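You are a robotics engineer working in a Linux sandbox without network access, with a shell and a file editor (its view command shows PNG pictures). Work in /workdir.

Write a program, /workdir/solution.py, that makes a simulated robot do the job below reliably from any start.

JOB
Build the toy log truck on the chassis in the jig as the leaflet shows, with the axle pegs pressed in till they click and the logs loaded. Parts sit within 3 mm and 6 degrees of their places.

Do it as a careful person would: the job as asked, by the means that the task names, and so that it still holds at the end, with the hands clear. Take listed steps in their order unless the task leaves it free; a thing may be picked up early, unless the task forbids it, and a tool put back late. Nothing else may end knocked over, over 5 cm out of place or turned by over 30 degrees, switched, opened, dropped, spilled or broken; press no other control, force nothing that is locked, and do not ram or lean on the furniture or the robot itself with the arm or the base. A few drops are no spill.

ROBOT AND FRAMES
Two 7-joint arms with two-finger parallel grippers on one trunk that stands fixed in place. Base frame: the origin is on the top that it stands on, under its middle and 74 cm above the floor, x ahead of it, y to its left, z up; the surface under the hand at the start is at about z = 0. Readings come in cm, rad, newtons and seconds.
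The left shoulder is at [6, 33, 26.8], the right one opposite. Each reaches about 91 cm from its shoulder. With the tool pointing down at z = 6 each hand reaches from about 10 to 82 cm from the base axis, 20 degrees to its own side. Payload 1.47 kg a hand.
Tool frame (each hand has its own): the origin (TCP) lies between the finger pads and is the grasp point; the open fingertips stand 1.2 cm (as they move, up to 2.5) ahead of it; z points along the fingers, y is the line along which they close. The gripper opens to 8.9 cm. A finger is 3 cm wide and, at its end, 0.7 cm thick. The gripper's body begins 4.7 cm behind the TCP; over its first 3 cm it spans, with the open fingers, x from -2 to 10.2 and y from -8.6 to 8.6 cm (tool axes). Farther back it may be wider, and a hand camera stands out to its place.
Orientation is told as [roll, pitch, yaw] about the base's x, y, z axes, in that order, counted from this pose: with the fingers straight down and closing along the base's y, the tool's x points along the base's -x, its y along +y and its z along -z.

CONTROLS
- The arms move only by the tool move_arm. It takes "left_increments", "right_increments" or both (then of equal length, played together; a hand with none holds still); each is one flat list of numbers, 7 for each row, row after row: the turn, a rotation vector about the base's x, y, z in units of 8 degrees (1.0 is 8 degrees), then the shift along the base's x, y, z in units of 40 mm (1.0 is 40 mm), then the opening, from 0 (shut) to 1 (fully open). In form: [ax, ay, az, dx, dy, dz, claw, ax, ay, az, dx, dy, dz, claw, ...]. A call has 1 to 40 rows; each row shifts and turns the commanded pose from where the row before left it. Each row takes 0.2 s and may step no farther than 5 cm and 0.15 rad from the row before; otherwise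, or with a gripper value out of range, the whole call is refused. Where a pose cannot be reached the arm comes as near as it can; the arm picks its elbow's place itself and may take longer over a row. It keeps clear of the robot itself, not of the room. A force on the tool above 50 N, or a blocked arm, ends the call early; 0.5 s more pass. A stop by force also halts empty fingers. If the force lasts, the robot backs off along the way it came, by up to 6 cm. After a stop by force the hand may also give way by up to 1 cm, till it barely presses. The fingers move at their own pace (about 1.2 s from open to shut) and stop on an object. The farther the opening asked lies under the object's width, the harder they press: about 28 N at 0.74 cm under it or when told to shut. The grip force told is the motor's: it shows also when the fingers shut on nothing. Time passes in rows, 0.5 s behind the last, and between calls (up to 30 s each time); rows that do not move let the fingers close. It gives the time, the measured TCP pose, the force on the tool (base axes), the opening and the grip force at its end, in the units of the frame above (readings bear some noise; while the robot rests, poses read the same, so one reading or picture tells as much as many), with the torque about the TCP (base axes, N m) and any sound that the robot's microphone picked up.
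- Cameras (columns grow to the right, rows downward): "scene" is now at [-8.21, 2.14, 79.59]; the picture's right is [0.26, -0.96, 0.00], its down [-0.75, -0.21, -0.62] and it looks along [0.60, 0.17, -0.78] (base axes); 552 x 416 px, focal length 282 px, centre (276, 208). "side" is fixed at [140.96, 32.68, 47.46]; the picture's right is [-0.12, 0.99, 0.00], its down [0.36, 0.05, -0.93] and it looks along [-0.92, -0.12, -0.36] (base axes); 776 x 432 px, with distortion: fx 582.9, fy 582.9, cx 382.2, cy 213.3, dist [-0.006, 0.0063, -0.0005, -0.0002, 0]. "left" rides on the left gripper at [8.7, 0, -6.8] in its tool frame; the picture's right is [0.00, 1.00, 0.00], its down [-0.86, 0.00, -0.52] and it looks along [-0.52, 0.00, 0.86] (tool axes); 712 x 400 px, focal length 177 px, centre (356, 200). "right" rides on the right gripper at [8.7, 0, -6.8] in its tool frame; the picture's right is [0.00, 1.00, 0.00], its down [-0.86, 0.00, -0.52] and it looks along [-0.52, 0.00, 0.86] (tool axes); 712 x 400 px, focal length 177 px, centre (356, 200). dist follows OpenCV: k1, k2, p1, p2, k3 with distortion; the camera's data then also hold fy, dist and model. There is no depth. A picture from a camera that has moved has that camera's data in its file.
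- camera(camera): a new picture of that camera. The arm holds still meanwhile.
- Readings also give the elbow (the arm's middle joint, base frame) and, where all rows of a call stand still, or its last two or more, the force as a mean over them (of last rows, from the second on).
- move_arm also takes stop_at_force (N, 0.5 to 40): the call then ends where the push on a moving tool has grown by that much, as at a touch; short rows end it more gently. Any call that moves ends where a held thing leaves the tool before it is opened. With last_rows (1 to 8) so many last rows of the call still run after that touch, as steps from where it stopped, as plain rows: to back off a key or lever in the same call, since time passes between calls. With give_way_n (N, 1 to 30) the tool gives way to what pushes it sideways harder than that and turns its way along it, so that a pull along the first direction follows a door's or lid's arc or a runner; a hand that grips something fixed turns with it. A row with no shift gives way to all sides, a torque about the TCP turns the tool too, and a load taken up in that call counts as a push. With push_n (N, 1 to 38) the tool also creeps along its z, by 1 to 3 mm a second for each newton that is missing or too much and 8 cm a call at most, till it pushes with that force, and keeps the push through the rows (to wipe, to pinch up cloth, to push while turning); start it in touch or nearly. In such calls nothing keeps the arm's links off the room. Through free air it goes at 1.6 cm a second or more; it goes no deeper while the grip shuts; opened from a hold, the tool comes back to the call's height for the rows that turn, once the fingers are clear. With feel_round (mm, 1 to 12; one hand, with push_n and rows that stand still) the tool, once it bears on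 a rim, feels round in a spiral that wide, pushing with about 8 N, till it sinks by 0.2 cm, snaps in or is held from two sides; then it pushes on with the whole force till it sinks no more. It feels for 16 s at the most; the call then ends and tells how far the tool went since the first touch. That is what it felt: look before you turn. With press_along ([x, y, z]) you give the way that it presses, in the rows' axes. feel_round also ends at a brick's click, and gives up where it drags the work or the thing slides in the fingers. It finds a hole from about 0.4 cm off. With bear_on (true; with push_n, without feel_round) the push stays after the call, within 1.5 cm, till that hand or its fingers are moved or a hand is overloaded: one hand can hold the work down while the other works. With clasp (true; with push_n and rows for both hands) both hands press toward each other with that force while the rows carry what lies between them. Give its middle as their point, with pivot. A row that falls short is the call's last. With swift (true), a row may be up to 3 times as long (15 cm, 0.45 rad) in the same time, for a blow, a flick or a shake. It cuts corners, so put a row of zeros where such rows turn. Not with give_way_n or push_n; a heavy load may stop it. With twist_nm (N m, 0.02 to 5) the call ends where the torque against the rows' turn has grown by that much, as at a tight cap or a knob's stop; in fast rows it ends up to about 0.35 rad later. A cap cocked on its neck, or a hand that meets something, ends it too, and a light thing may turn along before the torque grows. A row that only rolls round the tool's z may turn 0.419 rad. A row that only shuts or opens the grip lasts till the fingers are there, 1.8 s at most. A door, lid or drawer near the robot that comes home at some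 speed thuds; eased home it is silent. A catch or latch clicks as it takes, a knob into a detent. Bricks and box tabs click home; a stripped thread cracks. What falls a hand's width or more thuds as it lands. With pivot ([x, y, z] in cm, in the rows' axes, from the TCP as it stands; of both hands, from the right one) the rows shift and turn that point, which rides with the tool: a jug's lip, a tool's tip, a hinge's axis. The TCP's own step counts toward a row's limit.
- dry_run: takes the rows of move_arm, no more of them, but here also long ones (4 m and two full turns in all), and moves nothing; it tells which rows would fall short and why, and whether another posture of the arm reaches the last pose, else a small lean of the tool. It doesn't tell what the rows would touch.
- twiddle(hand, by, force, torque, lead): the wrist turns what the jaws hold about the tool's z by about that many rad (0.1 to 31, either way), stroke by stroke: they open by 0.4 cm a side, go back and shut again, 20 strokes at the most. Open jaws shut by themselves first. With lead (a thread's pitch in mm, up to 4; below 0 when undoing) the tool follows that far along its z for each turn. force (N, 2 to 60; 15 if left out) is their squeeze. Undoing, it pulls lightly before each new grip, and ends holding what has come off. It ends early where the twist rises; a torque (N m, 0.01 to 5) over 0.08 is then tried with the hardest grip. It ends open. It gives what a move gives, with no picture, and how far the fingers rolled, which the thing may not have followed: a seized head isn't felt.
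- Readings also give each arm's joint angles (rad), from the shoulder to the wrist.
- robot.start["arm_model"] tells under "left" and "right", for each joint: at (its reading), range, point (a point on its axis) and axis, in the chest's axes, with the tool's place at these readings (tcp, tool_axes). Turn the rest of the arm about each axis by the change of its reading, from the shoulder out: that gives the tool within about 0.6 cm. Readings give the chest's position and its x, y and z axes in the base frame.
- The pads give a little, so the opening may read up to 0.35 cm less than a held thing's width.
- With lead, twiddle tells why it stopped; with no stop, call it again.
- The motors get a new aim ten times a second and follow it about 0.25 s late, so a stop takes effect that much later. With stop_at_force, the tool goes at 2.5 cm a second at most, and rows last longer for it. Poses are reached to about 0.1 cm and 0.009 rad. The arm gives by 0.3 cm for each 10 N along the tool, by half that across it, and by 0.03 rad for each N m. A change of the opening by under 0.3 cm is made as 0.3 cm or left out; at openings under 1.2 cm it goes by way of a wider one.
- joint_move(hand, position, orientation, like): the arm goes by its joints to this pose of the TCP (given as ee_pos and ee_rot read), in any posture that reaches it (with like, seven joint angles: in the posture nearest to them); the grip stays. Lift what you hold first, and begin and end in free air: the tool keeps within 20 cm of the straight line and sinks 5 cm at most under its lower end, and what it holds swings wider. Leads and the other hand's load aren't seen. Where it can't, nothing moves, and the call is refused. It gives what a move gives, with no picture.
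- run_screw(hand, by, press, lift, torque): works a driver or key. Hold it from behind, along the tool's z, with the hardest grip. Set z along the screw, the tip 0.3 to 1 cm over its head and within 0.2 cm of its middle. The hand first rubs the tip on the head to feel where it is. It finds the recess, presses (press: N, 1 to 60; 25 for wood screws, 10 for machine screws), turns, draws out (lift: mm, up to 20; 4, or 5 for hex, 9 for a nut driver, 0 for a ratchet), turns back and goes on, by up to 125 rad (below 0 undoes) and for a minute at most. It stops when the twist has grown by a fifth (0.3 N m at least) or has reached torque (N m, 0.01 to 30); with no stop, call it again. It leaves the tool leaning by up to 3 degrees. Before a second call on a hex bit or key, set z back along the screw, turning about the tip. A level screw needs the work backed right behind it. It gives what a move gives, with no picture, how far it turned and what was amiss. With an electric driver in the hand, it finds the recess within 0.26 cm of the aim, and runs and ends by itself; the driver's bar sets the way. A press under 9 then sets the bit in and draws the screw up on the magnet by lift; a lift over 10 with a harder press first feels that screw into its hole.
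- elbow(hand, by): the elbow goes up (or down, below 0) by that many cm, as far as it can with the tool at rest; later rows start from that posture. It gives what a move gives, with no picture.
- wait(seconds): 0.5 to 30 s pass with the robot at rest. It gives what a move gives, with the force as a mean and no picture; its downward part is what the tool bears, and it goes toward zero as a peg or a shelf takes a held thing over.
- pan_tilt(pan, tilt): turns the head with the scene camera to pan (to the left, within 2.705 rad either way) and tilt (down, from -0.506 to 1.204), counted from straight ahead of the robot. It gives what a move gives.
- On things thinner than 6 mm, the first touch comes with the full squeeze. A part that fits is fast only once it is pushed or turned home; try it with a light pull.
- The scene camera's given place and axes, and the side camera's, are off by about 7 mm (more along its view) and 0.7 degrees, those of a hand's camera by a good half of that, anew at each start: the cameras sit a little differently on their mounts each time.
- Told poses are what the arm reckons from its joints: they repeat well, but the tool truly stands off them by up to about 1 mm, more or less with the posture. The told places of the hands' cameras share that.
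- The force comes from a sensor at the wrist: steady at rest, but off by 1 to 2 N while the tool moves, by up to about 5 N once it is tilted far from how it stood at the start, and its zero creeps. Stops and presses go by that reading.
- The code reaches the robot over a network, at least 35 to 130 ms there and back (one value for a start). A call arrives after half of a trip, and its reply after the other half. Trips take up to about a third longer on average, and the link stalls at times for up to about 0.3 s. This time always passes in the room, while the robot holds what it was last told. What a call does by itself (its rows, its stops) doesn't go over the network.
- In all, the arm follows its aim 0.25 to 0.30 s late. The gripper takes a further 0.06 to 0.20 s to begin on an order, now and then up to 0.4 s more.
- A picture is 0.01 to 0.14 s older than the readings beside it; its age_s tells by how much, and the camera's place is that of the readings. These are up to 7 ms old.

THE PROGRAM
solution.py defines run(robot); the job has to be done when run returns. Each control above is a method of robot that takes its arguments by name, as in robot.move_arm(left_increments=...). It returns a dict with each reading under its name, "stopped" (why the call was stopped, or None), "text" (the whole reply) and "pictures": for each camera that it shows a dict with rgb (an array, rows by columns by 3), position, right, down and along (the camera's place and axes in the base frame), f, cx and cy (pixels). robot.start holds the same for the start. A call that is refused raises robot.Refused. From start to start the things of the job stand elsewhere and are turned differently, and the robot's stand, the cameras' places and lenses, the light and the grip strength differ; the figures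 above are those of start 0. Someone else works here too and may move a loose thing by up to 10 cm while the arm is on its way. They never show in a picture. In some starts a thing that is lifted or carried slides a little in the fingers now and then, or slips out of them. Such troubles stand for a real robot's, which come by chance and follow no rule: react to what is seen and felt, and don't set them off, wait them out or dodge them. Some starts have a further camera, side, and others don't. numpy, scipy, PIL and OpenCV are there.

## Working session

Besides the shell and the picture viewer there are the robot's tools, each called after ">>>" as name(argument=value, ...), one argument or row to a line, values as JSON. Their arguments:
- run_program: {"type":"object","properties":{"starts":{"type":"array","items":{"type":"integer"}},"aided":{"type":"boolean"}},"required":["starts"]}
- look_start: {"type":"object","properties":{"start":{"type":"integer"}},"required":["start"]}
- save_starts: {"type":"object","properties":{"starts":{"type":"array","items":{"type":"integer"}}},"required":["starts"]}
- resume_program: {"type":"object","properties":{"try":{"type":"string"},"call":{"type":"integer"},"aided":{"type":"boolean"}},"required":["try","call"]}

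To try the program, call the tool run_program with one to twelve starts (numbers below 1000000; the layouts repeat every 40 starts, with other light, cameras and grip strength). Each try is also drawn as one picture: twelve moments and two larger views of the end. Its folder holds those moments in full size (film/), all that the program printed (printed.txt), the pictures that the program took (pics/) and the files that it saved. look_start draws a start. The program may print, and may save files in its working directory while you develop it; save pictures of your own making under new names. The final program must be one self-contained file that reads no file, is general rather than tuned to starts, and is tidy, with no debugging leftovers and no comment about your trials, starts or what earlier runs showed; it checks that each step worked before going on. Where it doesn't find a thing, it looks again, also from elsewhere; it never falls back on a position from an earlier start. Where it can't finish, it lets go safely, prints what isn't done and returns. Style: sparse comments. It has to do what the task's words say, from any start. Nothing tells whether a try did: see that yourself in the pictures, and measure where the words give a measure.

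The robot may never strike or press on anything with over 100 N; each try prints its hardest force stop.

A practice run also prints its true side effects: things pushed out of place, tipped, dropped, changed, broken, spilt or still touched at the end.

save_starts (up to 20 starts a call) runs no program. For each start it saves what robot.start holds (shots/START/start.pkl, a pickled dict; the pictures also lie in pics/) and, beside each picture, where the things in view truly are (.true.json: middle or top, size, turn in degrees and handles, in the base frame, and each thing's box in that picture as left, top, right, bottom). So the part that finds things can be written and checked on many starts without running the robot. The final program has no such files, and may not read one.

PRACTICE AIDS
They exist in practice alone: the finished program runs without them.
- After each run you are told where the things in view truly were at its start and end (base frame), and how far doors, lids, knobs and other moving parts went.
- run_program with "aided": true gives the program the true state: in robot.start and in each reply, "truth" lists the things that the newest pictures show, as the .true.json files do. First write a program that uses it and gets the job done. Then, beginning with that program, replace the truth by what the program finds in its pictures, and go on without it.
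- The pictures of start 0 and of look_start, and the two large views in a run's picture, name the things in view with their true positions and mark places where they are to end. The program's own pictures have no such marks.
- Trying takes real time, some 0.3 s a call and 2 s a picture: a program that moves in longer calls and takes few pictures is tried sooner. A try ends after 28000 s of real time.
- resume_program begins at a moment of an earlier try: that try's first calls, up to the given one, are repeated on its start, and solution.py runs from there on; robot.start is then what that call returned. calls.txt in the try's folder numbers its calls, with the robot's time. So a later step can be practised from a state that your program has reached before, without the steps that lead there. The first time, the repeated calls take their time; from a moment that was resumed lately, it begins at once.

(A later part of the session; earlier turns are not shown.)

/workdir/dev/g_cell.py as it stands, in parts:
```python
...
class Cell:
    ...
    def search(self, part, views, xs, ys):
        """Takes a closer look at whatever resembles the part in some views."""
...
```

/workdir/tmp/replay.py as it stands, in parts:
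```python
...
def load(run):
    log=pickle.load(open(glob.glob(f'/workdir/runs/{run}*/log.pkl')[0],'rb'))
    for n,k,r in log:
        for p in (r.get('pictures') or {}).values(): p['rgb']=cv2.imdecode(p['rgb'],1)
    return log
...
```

View /workdir/tmp/f.png

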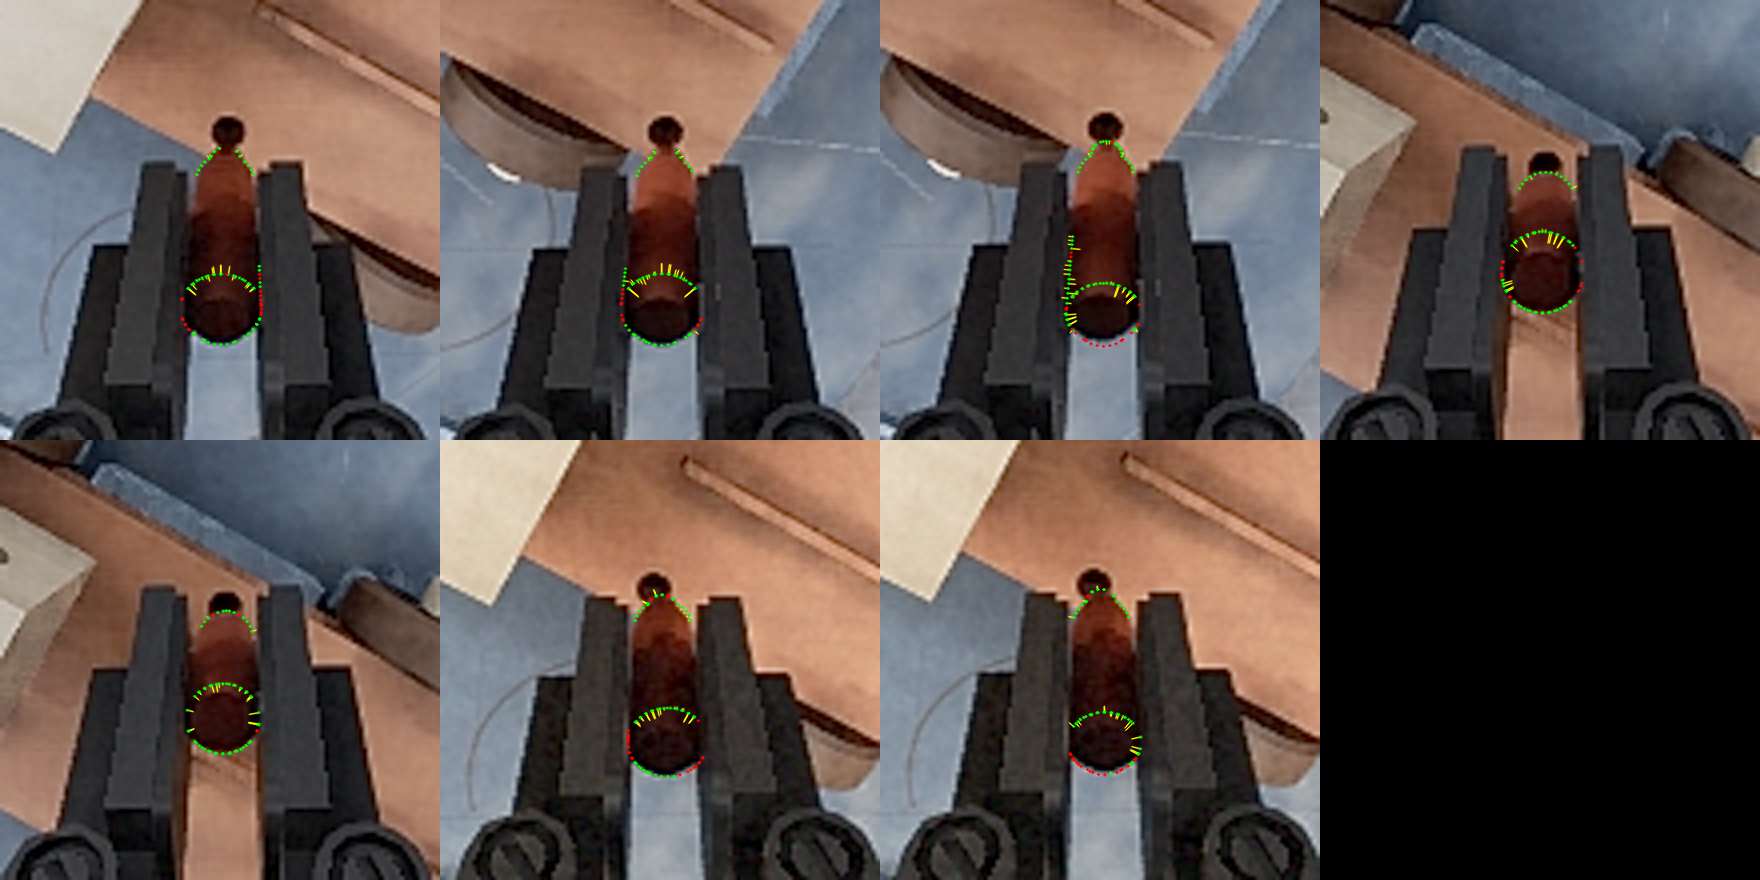

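```bash
cd /workdir && cat > tmp/ev.sh <<'EOF'
#!/bin/sh
# events of a batch: tmp/ev.sh 008
for d in /workdir/runs/$1_start*; do echo "== $(basename $d) inserts: $(grep ' insert ' $d/notes.txt | sed 's/.* insert \(.\)[a-z]* .*\] \([-0-9.]*\) F.*/\1\2/' | awk '{v=substr($0,2)+0; if (v>=0.27) printf "%s ",$0}') $(grep real $d/notes.txt | cut -c1-22)"
grep -E "SLID|SETBACK|STOP|REFUSED|slid|Traceback|Error|TEXT|found|aside" $d/notes.txt | grep -v "heard: snap" | grep -vE "${2:-zzzz}" | sed 's/ jig \[.*//; s/  */ /g; s/(the readings.*//' | cut -c1-130 | awk '{k=$3$4$5$6$7; if (k!=p) print; p=k}' | head -${3:-14}; done
EOF
chmod +x tmp/ev.sh; tmp/ev.sh 008 "SLID stake"; python3 - <<'EOF'
import re,glob,collections,numpy as np
d=collections.defaultdict(list)
for f in glob.glob('/workdir/runs/008*/notes.txt'):
    for l in open(f):
        m=re.search(r'\] (pick|held|done|stock) (\w+) \[.*?\] \[.*?\] ([\d.]+)',l)
        if m: d[m[1],m[2]].append(float(m[3]))
for k,v in sorted(d.items()): print(k,len(v),np.percentile(v,[0,5,25,50,100]).round(2))
EOF
```

```text
== 008_start40 inserts: w0.40 w0.46  [805 1283s] real 2186.
[20 49s] found cab [ 23.49 -19.58 3.78] [-87.7 -51.1 -93.9] 0.13
[26 60s] found cab [26.59 -4.25 0.98] [ -30.4 -11. -155.4] 0.12
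[36 82s] found cab [ 27.2 -34.98 1.42] [ 21.1 -20.6 128.1] 0.14
[42 90s] found cab [ 29.47 -12.7 3.95] [ 45. -74.9 -35.5] 0.09
[48 99s] found cab [ 25.94 -20.17 2.1 ] [ 40.4 -71.1 -106.4] 0.13
[60 124s] found cab [ 18.84 -21.64 2.76] [ 53.5 -56.3 -161.4] 0.12
[72 147s] found cab [ 20.01 -19.44 1.18] [ 31.2 13.4 166.1] 0.14
[78 158s] found cab [28.3 2.16 6.2 ] [ -0.6 -157.8 12.6] 0.11
[84 168s] found cab [25.24 -5.54 4.88] [105.9 -16. 82.4] 0.11
[92 184s] found cab [25.97 24.1 1.27] [-23.5 -4.3 -90.8] 0.12
[98 193s] found cab [29.94 38.94 3.58] [ -8.3 -62.2 12.7] 0.10
[104 202s] found cab [25.99 44.03 6.39] [145.6 -48.1 79.9] 0.12
[312 442s] SETBACK no cab is to be found 0.00
[334 483s] found cab [ 22.63 -21.25 3.5 ] [-109.7 -37.4 -115.6] 0.14
== 008_start43 inserts:  [168 304s] real 541.47
[18 46s] found cab [ 11.88 -30.59 1.44] [ 0.1 0.1 174.2] 0.86
[23 59s] STOP stopped in row 10 (left hand): the held thing left the tool; the commanded pose is now the measured one
[23 59s] SETBACK the wheel slipped out of the fingers 0.00
[47 103s] found wheel [-5.15 -8.92 2.15] [-0.7 0.8 12.1] 0.96
[63 127s] aside wheel [-0.02 0.25 0.03] [-0.1 0.5 0.1] 0.98 F [-0.5 0.8 -0.4] w 5.75
[63 127s] SETBACK there is no way to put the wheel in 0.00
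[89 172s] aside wheel [-0.11 0.04 0.02] [-0.2 0.4 -0.1] 0.98 F [ 0.3 0.1 -0.4] w 5.8
[89 172s] SETBACK there is no way to put the wheel in 0.00
[115 215s] aside wheel [ 0.07 -0.25 0.03] [-0.1 0.2 -0.1] 0.97 F [ 0.1 -0. -0.2] w 5.75
[115 215s] SETBACK there is no way to put the wheel in 0.00
[141 259s] aside wheel [-0.18 0.07 0.02] [-0.1 0.4 0.2] 0.98 F [ 0.4 -0.3 0.2] w 5.75
[141 259s] SETBACK there is no way to put the wheel in 0.00
[167 303s] aside wheel [-0.12 0.13 0.02] [-0.1 0.4 -0.1] 0.98 F [-0.1 -0.3 0.3] w 5.75
[167 303s] SETBACK there is no way to put the wheel in 0.00
== 008_start44 inserts: w0.44  [398 552s] real 1329.9
[16 43s] found cab [-15.1 -22.19 1.44] [-0. 0.2 86.5] 0.93
[29 68s] aside cab [-0.04 0.04 0.02] [0.2 0.4 0.1] 0.89 F [ 0.2 -0.1 0. ] w 5.04
[283 366s] SETBACK the stake does not sit in its place 0.00
[303 406s] found stake [-5.1 2.79 5.85] [ 46.6 67.8 -60.5] 0.81
== 008_start46 inserts: w0.47 w0.48 c1.25 c1.20 c1.09 c1.22 s0.28  [371 526s] real 1337.1
[18 46s] found cab [ 9.13 -25.01 5.61] [ 79.9 -71.5 76.2] 0.19
[24 56s] found cab [ 9.94 -28.51 1.43] [ -0.1 -0.1 -81.2] 0.89
[308 395s] SETBACK the stake does not sit in its place 0.00
[330 437s] found stake [1.53 2.48 5.8 ] [ 75.9 59.9 -61.4] 0.80
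[330 437s] SETBACK there is no way to take the stake 0.00
== 008_start47 inserts: w0.40 w0.44 w0.37 w0.41 w0.37 p0.58 p1.62 p1.61  [797 1222s] real 2144.
[18 46s] found cab [ 24.42 -20.19 5.72] [124.7 -64.4 90.9] 0.13
[24 54s] found cab [22.89 5.53 4.01] [-82.2 88.1 -52.3] 0.11
[34 76s] found cab [ 28.66 -38.67 3.57] [-32.2 -67. -41.6] 0.15
[38 83s] found cab [ 25.03 -24.68 5.24] [119.2 -57.8 83.8] 0.16
[44 92s] found cab [ 28.27 -12.69 2.8 ] [ 29.3 -46.6 56.7] 0.09
[56 116s] found 0.00
[68 139s] found cab [28.92 -6.81 2.71] [ 17.5 -42.3 59.9] 0.09
[74 147s] found cab [26.68 -4.59 5.47] [-104.3 -94. -9.8] 0.12
[80 155s] found cab [26.67 6.24 1.63] [ 14.5 -63.8 -129.2] 0.08
[90 175s] slid - [-0.05 -0.09 -0.02] [ 0. -0. 0.4] 0.57
[92 177s] found cab [25.52 28.6 4.71] [-128.5 9.3 -121.2] 0.14
[98 186s] found cab [25.21 42.88 5.34] [149. -49.3 86.4] 0.13
[104 194s] found cab [28.27 36.52 0.47] [ 9. 6.6 -3. ] 0.12
[112 208s] slid - [ 0.08 0.32 -0. ] [-0. 0. -0.4] 0.57
== 008_start51 inserts: w0.37 w0.41 c1.27 c1.12 c1.27 c1.28 s0.90  [467 670s] real 1537.6
[18 47s] found cab [-5.17 -8.72 1.49] [-0.1 0. 9.6] 0.86
[32 80s] aside cab [0.03 0.24 0.11] [-0.7 0.8 -0. ] 0.84 F [0.1 0.1 0.1] w 5.75
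[38 90s] SLID wheel [ 0.07 0.23 -0.12] [-7.8 0. -2. ] 0.63
[351 478s] SETBACK the stake does not sit in its place 0.00
[369 515s] found stake [-13.52 -6.58 2.15] [ 55.4 73.6 -27.8] 0.98
[437 626s] TEXT move_arm left hand out of reach, approached as far as the arm can: row 12 (row 12: joint 6, 7 at its end (1 is at 
[454 648s] found log [-5.03 1.46 6.4 ] [-0.3 89.9 0.3] 0.97
[455 652s] TEXT move_arm left hand out of reach, approached as far as the arm can: row 1 (row 1: joint 5, 6, 7 at its end (1 is at
[466 666s] found log [-5.07 -1.3 6.25] [-17.8 89.4 -16.9] 0.73
[467 670s] TEXT move_arm left hand out of reach, approached as far as the arm can: row 1 (row 1: joint 5, 6, 7 at its end (1 is at
== 008_start61 inserts: w0.40 w0.38 w0.37 c1.20 c1.16 s0.28 s0.58 s0.58  [545 814s] real 1650.9
[16 44s] found cab [ 14.03 -36.43 1.09] [ 8.3 13.1 -114.6] 0.68
[247 324s] aside cab [ 0.23 -0.3 0.1 ] [0.2 0.4 8.9] 0.27 F [-0.1 -0. -0.2] w 5.04
[247 324s] SETBACK the cab did not stay where it was put 0.00
[269 370s] found cab [ -0.13 -12.97 1.46] [ -0.7 -0.1 -171.5] 0.89
[364 487s] SETBACK the stake does not sit in its place 0.00
[386 530s] found stake [-1.06 -5.88 2.05] [ 53. 79.2 -53.2] 0.94
[402 557s] aside stake [-0.1 -0.83 0.07] [-0.1 0.4 -0.6] 0.97 F [-0.1 0.3 -0.3] w 1.96
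[408 572s] TEXT move_arm the left upper arm leant on something, up to 16 N
[409 572s] SETBACK the stake has slid too far in the fingers 0.00
[410 574s] TEXT move_arm left hand out of reach, approached as far as the arm can: row 4 (row 4: the arm is stretched; short by 0.
[423 594s] TEXT move_arm the left upper arm leant on something, up to 16 N
[425 597s] STOP stopped in row 4 (left hand): the arm was blocked (upper arm on something outside); the commanded pose is now the 
[425 597s] SETBACK the hand met something 0.00
[426 604s] TEXT move_arm hardest press of base, trunk or arm so far: 56 N
== 008_start68 inserts: w0.43 w0.49 c1.03  [483 725s] real 1538.4
[16 44s] found cab [ 12.79 -30.88 1.4 ] [-0.2 -0.1 70.2] 0.84
[328 426s] SETBACK the stake does not sit in its place 0.00
[348 467s] found stake [-12.05 -11.73 2.08] [-13.6 92.9 45.5] 0.97
[362 496s] STOP stopped in row 2 (left hand): the held thing left the tool; the commanded pose is now the measured one
[364 499s] aside stake [ 0.02 -0.22 -0.03] [ 0.1 0.4 -0.7] 0.96 F [ 0.1 -0.1 0.1] w 2.0
[364 499s] SETBACK there is no way to put the stake in 0.00
[387 550s] STOP stopped in row 8 (left hand): the force on the tool passed its limit at 50 N 
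[387 550s] SETBACK the hand met something 0.00
[411 596s] found stake [ -1.64 -12.01 2.06] [27.8 87.8 26.8] 0.96
[426 622s] STOP stopped in row 2 (left hand): the held thing left the tool; the commanded pose is now the measured one
[428 624s] aside stake [-0.18 -0.03 0.07] [ 0.3 1.2 -0.5] 0.97 F [ 0.4 -0.1 -0.2] w 1.91
[428 624s] SETBACK there is no way to put the stake in 0.00
[453 671s] STOP stopped in row 2 (left hand): the held thing left the tool; the commanded pose is now the measured one
[455 673s] aside stake [-0.14 -0.18 0.05] [ 0.1 0.8 -0.1] 0.97 F [ 0.7 0. -0.2] w 1.97
('done', 'cab') 5 [0.71 0.72 0.75 0.87 0.98]
('done', 'log') 6 [0.59 0.59 0.61 0.66 0.73]
('done', 'peg') 28 [0.   0.   0.98 0.99 1.  ]
('done', 'stake') 19 [0.15 0.22 0.36 0.73 0.86]
('done', 'wheel') 28 [0.71 0.74 0.79 0.9  1.  ]
('held', 'cab') 16 [0.67 0.68 0.69 0.8  0.86]
('held', 'log') 6 [0.47 0.47 0.49 0.53 0.82]
('held', 'peg') 32 [0.38 0.63 0.69 0.72 0.86]
('held', 'stake') 39 [0.35 0.41 0.46 0.58 0.86]
('held', 'wheel') 46 [0.52 0.52 0.69 0.83 0.92]
('pick', 'cab') 8 [0.84 0.85 0.88 0.92 0.97]
('pick', 'log') 6 [0.96 0.96 0.98 0.99 1.  ]
('pick', 'peg') 28 [0.92 0.94 0.96 0.96 1.  ]
('pick', 'stake') 28 [0.63 0.74 0.76 0.8  1.  ]
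('pick', 'wheel') 34 [0.95 0.98 0.99 0.99 1.  ]
('stock', 'cab') 24 [0.78 0.82 0.84 0.87 0.93]
('stock', 'log') 126 [0.31 0.64 0.82 0.88 0.97]
('stock', 'peg') 52 [0.78 0.81 0.83 0.85 0.92]
('stock', 'stake') 160 [0.64 0.73 0.79 0.83 0.95]
('stock', 'wheel') 166 [0.63 0.74 0.84 0.89 0.99]
```

```bash
cd /workdir && cat > tmp/joints.py <<'EOF'
import sys,pickle,numpy as np
np.set_printoptions(precision=2,suppress=True,linewidth=200)
log=pickle.load(open(f'/workdir/runs/{sys.argv[1]}/log.pkl','rb'))
for i in range(int(sys.argv[2]),int(sys.argv[3])+1):
    n,k,r=log[i]
    if n!='camera' and 'left_ee_pos' in r: print(i,n[:5],len(k.get('left_increments',[]))//7,np.array(r['left_ee_pos']).round(0),np.degrees(r['left_ee_rot']).round(0),'q',np.array(r['left_joint angles']),'elb',np.array(r['left_elbow']).round(0))
EOF
python3 - <<'EOF'
import pickle,numpy as np
log=pickle.load(open('/workdir/runs/008_start61/log.pkl','rb'));m=log[0][2]['arm_model']['left']
print({k:np.round(v,2).tolist() for k,v in m.items() if not isinstance(v,str)})
print(log[408][2]['text'][-400:])
EOF
sed -n '/^\[386 /,/^\[410 /p' runs/008_start61/notes.txt | grep TAKE; python3 tmp/joints.py 008_start61 386 410; echo; python3 tmp/joints.py 008_start51 425 440;  grep "^\[38[3-7] " runs/008_start68/notes.txt | grep -v stock; python3 tmp/joints.py 008_start68 383 387
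```

```text
[386 530s] TAKE stake [-1.06 -5.88  2.05] px 0.00 depth 0.45 head -68 lean -1 roll 0 st 0.74 tw 12 cost 3.9 w 1.18 room 1.6
[402 557s] TAKE stake [ -1.68 -12.33   2.06] px 1.20 depth 0.45 head -1 lean -30 roll 0 st 0.92 tw -51 cost 10.3 w 1.18 room 1.6
387 move_ 13 [60. 22.  9.] [  0.  -1. 157.] q [-2.08 -0.78  2.08  1.81  0.78  1.06 -0.71] elb [21. 16. 46.]
389 move_ 2 [60. 22.  4.] [  0.  -1. 157.] q [-2.12 -0.85  2.15  1.82  0.86  0.99 -0.75] elb [22. 15. 44.]
390 move_ 1 [60. 23.  4.] [  0.  -1. 157.] q [-2.12 -0.85  2.15  1.82  0.86  0.99 -0.75] elb [22. 15. 44.]
391 move_ 1 [60. 23.  4.] [  0.  -1. 157.] q [-2.12 -0.86  2.15  1.81  0.85  0.99 -0.74] elb [22. 15. 44.]
392 move_ 16 [63. 21.  5.] [   0.   -0. -135.] q [-2.1  -1.01  2.01  1.67  1.    1.15  0.41] elb [23. 13. 41.]
393 move_ 6 [63. 22.  4.] [   0.   -0. -135.] q [-2.11 -1.03  2.03  1.67  1.02  1.13  0.4 ] elb [24. 13. 40.]
394 move_ 1 [63. 22.  4.] [   0.   -0. -135.] q [-2.11 -1.03  2.03  1.67  1.02  1.13  0.4 ] elb [24. 13. 40.]
395 move_ 1 [63. 22.  4.] [   0.   -0. -135.] q [-2.11 -1.03  2.03  1.67  1.02  1.13  0.4 ] elb [24. 13. 40.]
396 move_ 2 [63. 21.  9.] [   0.   -0. -135.] q [-2.07 -0.96  1.96  1.67  0.96  1.2   0.43] elb [22. 13. 42.]
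397 move_ 12 [66. 19. 13.] [ -0.  20. 167.] q [-1.97 -0.76  2.03  1.87  1.04  0.74 -0.65] elb [19. 15. 46.]
399 move_ 8 [54. 32. 13.] [ -1.  20. 168.] q [-1.55 -0.36  1.59  2.43  0.9   0.5  -0.86] elb [11. 23. 54.]
401 move_ 9 [50. 14. 25.] [ -0.  20. 168.] q [-0.99 -0.8   1.18  2.25  0.89  1.01 -0.43] elb [-1. 14. 49.]
403 move_ 18 [64. 21.  9.] [  -0.  -30. -135.] q [-2.57 -1.13  2.1   1.12  1.14  1.82  0.43] elb [32. 22. 37.]
405 move_ 2 [64. 21.  4.] [  -0.  -30. -135.] q [-2.56 -1.19  2.13  1.15  1.17  1.76  0.4 ] elb [32. 21. 35.]
406 move_ 1 [64. 21.  4.] [  -0.  -30. -135.] q [-2.57 -1.19  2.13  1.14  1.18  1.76  0.41] elb [32. 21. 35.]
407 move_ 1 [64. 21.  5.] [  -0.  -30. -135.] q [-2.57 -1.19  2.13  1.14  1.18  1.76  0.41] elb [32. 21. 35.]
408 move_ 24 [56. 24. 11.] [  0.  60. -75.] q [-1.86 -1.64  1.57  1.35  0.59  1.73  1.68] elb [19.  7. 25.]
410 move_ 7 [62. 19. 12.] [ -0.  60. -75.] q [-2.37 -1.55  1.67  0.42  0.53  2.08  1.92] elb [31. 16. 27.]

425 move_ 14 [51. 18. 14.] [  -0.   -0. -135.] q [-0.31  0.87  1.11  1.52  2.35 -1.27 -1.45] elb [30. 36. 44.]
427 move_ 1 [51. 18. 13.] [  -0.   -0. -135.] q [-0.31  0.87  1.1   1.54  2.34 -1.24 -1.43] elb [30. 36. 44.]
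428 move_ 11 [51. 18. 10.] [  -0.   -0. -134.] q [-0.3   0.9   1.07  1.57  2.31 -1.19 -1.41] elb [31. 36. 43.]
429 move_ 1 [51. 18. 10.] [  -0.   -0. -135.] q [-0.3   0.9   1.07  1.57  2.31 -1.19 -1.41] elb [31. 36. 43.]
430 move_ 1 [51. 18. 10.] [  -0.   -0. -135.] q [-0.3   0.9   1.07  1.57  2.31 -1.19 -1.41] elb [31. 36. 43.]
431 move_ 3 [50. 18. 15.] [  -0.   -0. -135.] q [-0.32  0.85  1.13  1.51  2.36 -1.29 -1.45] elb [30. 36. 44.]
433 move_ 22 [53. 26. 27.] [ -0.  25. 135.] q [-0.98  0.96  1.82  1.74  2.17 -1.24 -3.04] elb [23. 50. 45.]
435 move_ 22 [56. 24. 17.] [   0.   25. -150.] q [-0.36  0.68  1.09  1.74  2.01 -1.13 -1.48] elb [27. 36. 48.]
437 move_ 16 [58. 21. 17.] [ -6.  -6. 159.] q [ 0.15  1.13  0.58  0.56  2.52 -1.65 -3.06] elb [34. 26. 35.]
439 move_ 15 [57. 22. 18.] [ -3.  -4. 140.] q [-0.22  1.14  1.32  1.05  2.02 -1.66 -3.06] elb [34. 34. 38.]
[387 550s] STOP stopped in row 8 (left hand): the force on the tool passed its limit at 50 N (the readings are from after the stop); the commanded pose is now the measured one
[387 550s] SETBACK the hand met something 0.00
383 move_ 1 [64. 14.  4.] [   0.    0. -135.] q [-2.09 -1.    2.14  1.57  0.92  1.1   0.59] elb [23. 12. 40.]
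384 move_ 3 [64. 14.  9.] [  -0.    0. -135.] q [-2.07 -0.94  2.07  1.55  0.87  1.18  0.62] elb [22. 13. 42.]
385 move_ 13 [67. 12. 13.] [ -0.  20. 161.] q [-2.01 -0.72  2.2   1.77  0.89  0.69 -0.55] elb [19. 15. 47.]
387 move_ 8 [55. 25. 14.] [  0.  20. 161.] q [-1.65 -0.21  1.82  2.37  0.62  0.44 -0.65] elb [12. 26. 55.]Traceback (most recent call last):
  File "<stdin>", line 3, in <module>
    return _wrapfunc(a, 'round', decimals=decimals, out=out)
    return _wrapit(obj, method, *args, **kwds)
    result = getattr(arr, method)(*args, **kwds)
numpy._core._exceptions._UFuncOutputCastingError: Cannot cast ufunc 'multiply' output from dtype('float64') to dtype('bool') with casting rule 'same_kind'
```

```bash
cd /workdir && python3 - <<'EOF'
import pickle,numpy as np,glob
np.set_printoptions(precision=2,suppress=True,linewidth=200)
log=pickle.load(open('/workdir/runs/008_start61/log.pkl','rb'));m=log[0][2]['arm_model']['left']
for k,v in m.items(): print(k,np.array(v).tolist() if not isinstance(v,str) else v)
print(log[408][2]['text'][-300:])
import cv2
W,H=1600,190;ims=[]
for f in sorted(glob.glob('/workdir/runs/008*/log.pkl')):
    log=pickle.load(open(f,'rb'));im=np.full((H,W,3),255,'u1')
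    q=np.array([[i]+r['left_joint angles']+r['left_elbow'] for i,(n,k,r) in enumerate(log) if 'left_elbow' in r and i<530])
    for j,c in((1,(0,0,255)),(2,(0,160,0)),(3,(255,0,0)),(5,(0,160,255)),(6,(0,0,0)),(7,(200,0,200))):
        cv2.polylines(im,[np.c_[q[:,0]*3,H/2-q[:,j]*H/6.4].astype('i4')],False,c,1,cv2.LINE_AA)
    cv2.line(im,(0,H//2),(W,H//2),(180,180,180));cv2.line(im,(0,0),(W,0),(0,0,0));cv2.putText(im,f[14:25],(1450,20),0,.5,0);ims.append(im)
cv2.imwrite('/workdir/tmp/f.png',np.vstack(ims))
EOF
```

```text
at [-1.40866, -0.26145, 0.23161, 1.87588, 0.06004, 1.52088, 1.95634]
range [[-3.05433, 3.05433], [-2.02458, 2.05949], [-3.05433, 3.05433], [-0.05236, 3.15905], [-3.05433, 3.05433], [-1.65806, 3.10669], [-3.05433, 3.05433]]
point [[6.0, 33.0, 0.0], [6.0, 33.0, 0.0], [4.78, 25.53, 28.31], [6.76, 30.2, 29.63], [20.12, 62.12, 35.63], [20.12, 62.12, 35.63], [22.97, 69.16, 25.93]]
axis [[0.0, 0.0, -1.0], [-0.9869, 0.1615, 0.0], [0.0417, 0.2551, -0.966], [-0.9247, 0.3759, 0.0593], [-0.3733, -0.9263, 0.0503], [-0.9275, 0.3738, -0.0006], [-0.0004, 0.0006, 1.0]]
slides [False, False, False, False, False, False, False]
tcp [22.97, 69.15, 10.95]
tool_axes [[-1.0, -0.0024, -0.0004], [-0.0024, 1.0, -0.0006], [0.0004, -0.0006, -1.0]]
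, -0.539, 1.885, -2.95]
right_elbow: [-6.1, -50.38, 47.69]
left joints allow a turn about the tool's z of: [5.411, -1.571]
the left upper arm leant on something, up to 16 N
chest position: [0.0, 0.0, 26.8]
chest axes: [[1.0, 0.0, 0.0], [0.0, 1.0, 0.0], [0.0, 0.0, 1.0]]
head pan, tilt: [0.328, 0.826]
```

View /workdir/tmp/f.png

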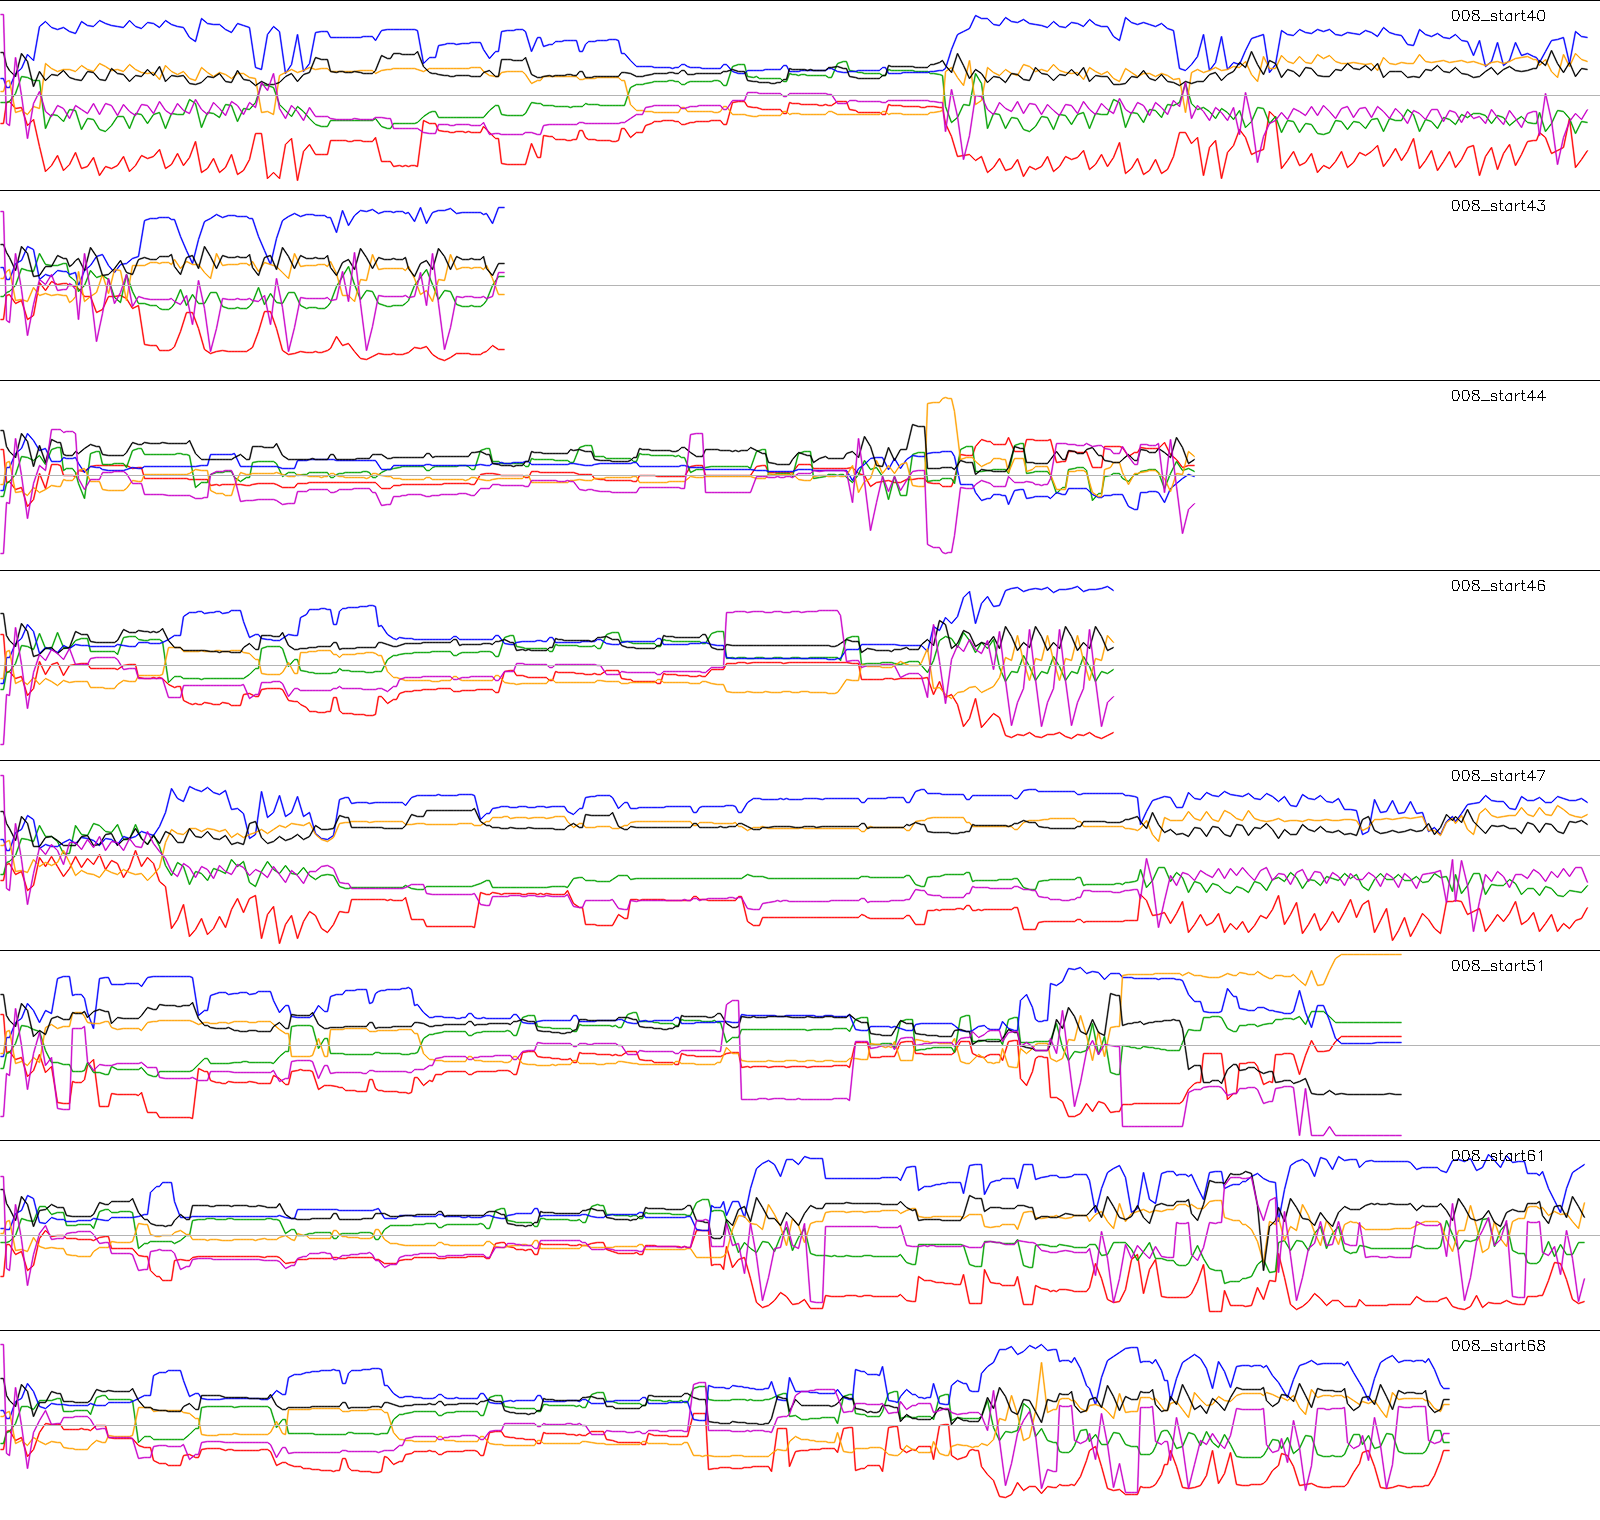

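```bash
cd /workdir && ls -la . dev tmp && wc -l dev/*.py
```

```text
.:
total 112
drwxr-xr-x  8 agent agent  4096 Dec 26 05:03 .
drwxr-xr-x 22 root  root   4096 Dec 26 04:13 ..
drwxr-xr-x  2 agent agent  4096 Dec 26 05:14 dev
-rwxr-xr-x  1 agent agent   149 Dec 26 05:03 mk.sh
drwxr-xr-x  2 agent agent  4096 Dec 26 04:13 pics
drwxr-xr-x 19 agent agent  4096 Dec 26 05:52 runs
drwxr-xr-x 42 agent agent  4096 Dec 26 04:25 shots
-rw-r--r--  1 agent agent 71413 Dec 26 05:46 solution.py
drwxr-xr-x  3 agent agent  4096 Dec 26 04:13 start0
drwxr-xr-x  2 agent agent  4096 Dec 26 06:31 tmp

dev:
total 104
drwxr-xr-x 2 agent agent  4096 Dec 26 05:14 .
drwxr-xr-x 8 agent agent  4096 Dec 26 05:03 ..
-rw-r--r-- 1 agent agent  1591 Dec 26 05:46 a_geom.py
-rw-r--r-- 1 agent agent  5740 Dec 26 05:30 b_model.py
-rw-r--r-- 1 agent agent 10219 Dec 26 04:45 c_vision.py
-rw-r--r-- 1 agent agent  7904 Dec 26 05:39 d_find.py
-rw-r--r-- 1 agent agent  5069 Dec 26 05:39 e_arm.py
-rw-r--r-- 1 agent agent  2156 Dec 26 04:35 exp0.py
-rw-r--r-- 1 agent agent  7646 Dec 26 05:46 f_plan.py
-rw-r--r-- 1 agent agent 12555 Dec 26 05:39 g_cell.py
-rw-r--r-- 1 agent agent 17674 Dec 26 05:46 h_job.py
-rw-r--r-- 1 agent agent  2158 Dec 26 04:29 kin0.py
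-rw-r--r-- 1 agent agent  3015 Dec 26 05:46 z_debug.py

tmp:
total 39932
drwxr-xr-x 2 agent agent     4096 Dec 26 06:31 .
drwxr-xr-x 8 agent agent     4096 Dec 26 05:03 ..
-rw-r--r-- 1 agent agent      784 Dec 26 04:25 a.py
-rw-r--r-- 1 agent agent      650 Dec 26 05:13 a1.py
-rw-r--r-- 1 agent agent      590 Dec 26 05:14 a2.py
-rw-r--r-- 1 agent agent      435 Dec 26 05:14 a3.py
-rw-r--r-- 1 agent agent     1297 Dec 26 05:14 a4.py
-rw-r--r-- 1 agent agent      350 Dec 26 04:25 b.py
-rw-r--r-- 1 agent agent     1958 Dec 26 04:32 ba.py
-rw-r--r-- 1 agent agent     2286 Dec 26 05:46 blind.py
-rw-r--r-- 1 agent agent  1355860 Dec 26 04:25 board.png
-rw-r--r-- 1 agent agent      771 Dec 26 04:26 c.py
-rw-r--r-- 1 agent agent 23073369 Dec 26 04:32 cal3.pkl
-rw-r--r-- 1 agent agent      561 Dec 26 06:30 cases.py
-rw-r--r-- 1 agent agent      677 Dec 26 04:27 d.py
-rw-r--r-- 1 agent agent      788 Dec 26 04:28 e.py
-rwxr-xr-x 1 agent agent      575 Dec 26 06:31 ev.sh
-rw-r--r-- 1 agent agent   818257 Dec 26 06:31 f.png
-rw-r--r-- 1 agent agent      411 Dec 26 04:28 f.py
-rw-r--r-- 1 agent agent     5061 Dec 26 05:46 fake.py
-rw-r--r-- 1 agent agent  1812517 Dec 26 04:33 g.png
-rw-r--r-- 1 agent agent      388 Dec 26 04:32 g.py
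-rw-r--r-- 1 agent agent     1061 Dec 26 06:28 held.py
-rw-r--r-- 1 agent agent      474 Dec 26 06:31 joints.py
-rw-r--r-- 1 agent agent  1371811 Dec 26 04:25 leaf.png
-rw-r--r-- 1 agent agent     1458 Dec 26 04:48 leaf.py
-rw-r--r-- 1 agent agent     1230 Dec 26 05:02 lib.py
-rw-r--r-- 1 agent agent      910 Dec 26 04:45 m1.py
-rw-r--r-- 1 agent agent     6083 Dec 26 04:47 m2.pkl
-rw-r--r-- 1 agent agent     3028 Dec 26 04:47 m2.py
-rw-r--r-- 1 agent agent     1251 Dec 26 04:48 m3.py
-rw-r--r-- 1 agent agent  5015173 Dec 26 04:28 o.png
-rw-r--r-- 1 agent agent     1457 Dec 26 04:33 ortho.py
-rw-r--r-- 1 agent agent     2357 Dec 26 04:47 pfit.py
-rw-r--r-- 1 agent agent      458 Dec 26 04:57 q.py
-rw-r--r-- 1 agent agent     1835 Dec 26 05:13 replay.py
-rw-r--r-- 1 agent agent  3597674 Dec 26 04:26 s1.png
-rw-r--r-- 1 agent agent  3675225 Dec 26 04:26 s2.png
-rw-r--r-- 1 agent agent      661 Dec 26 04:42 show.py
-rw-r--r-- 1 agent agent     1283 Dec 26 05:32 t_find.py
-rw-r--r-- 1 agent agent     1750 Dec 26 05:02 t_plan.py
-rw-r--r-- 1 agent agent      504 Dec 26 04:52 t_rough.py
-rw-r--r-- 1 agent agent     1129 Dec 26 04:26 truth.py
   69 dev/a_geom.py
  131 dev/b_model.py
  198 dev/c_vision.py
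  142 dev/d_find.py
  111 dev/e_arm.py
   34 dev/exp0.py
  161 dev/f_plan.py
  255 dev/g_cell.py
  343 dev/h_job.py
   45 dev/kin0.py
   52 dev/z_debug.py
 1541 total
```

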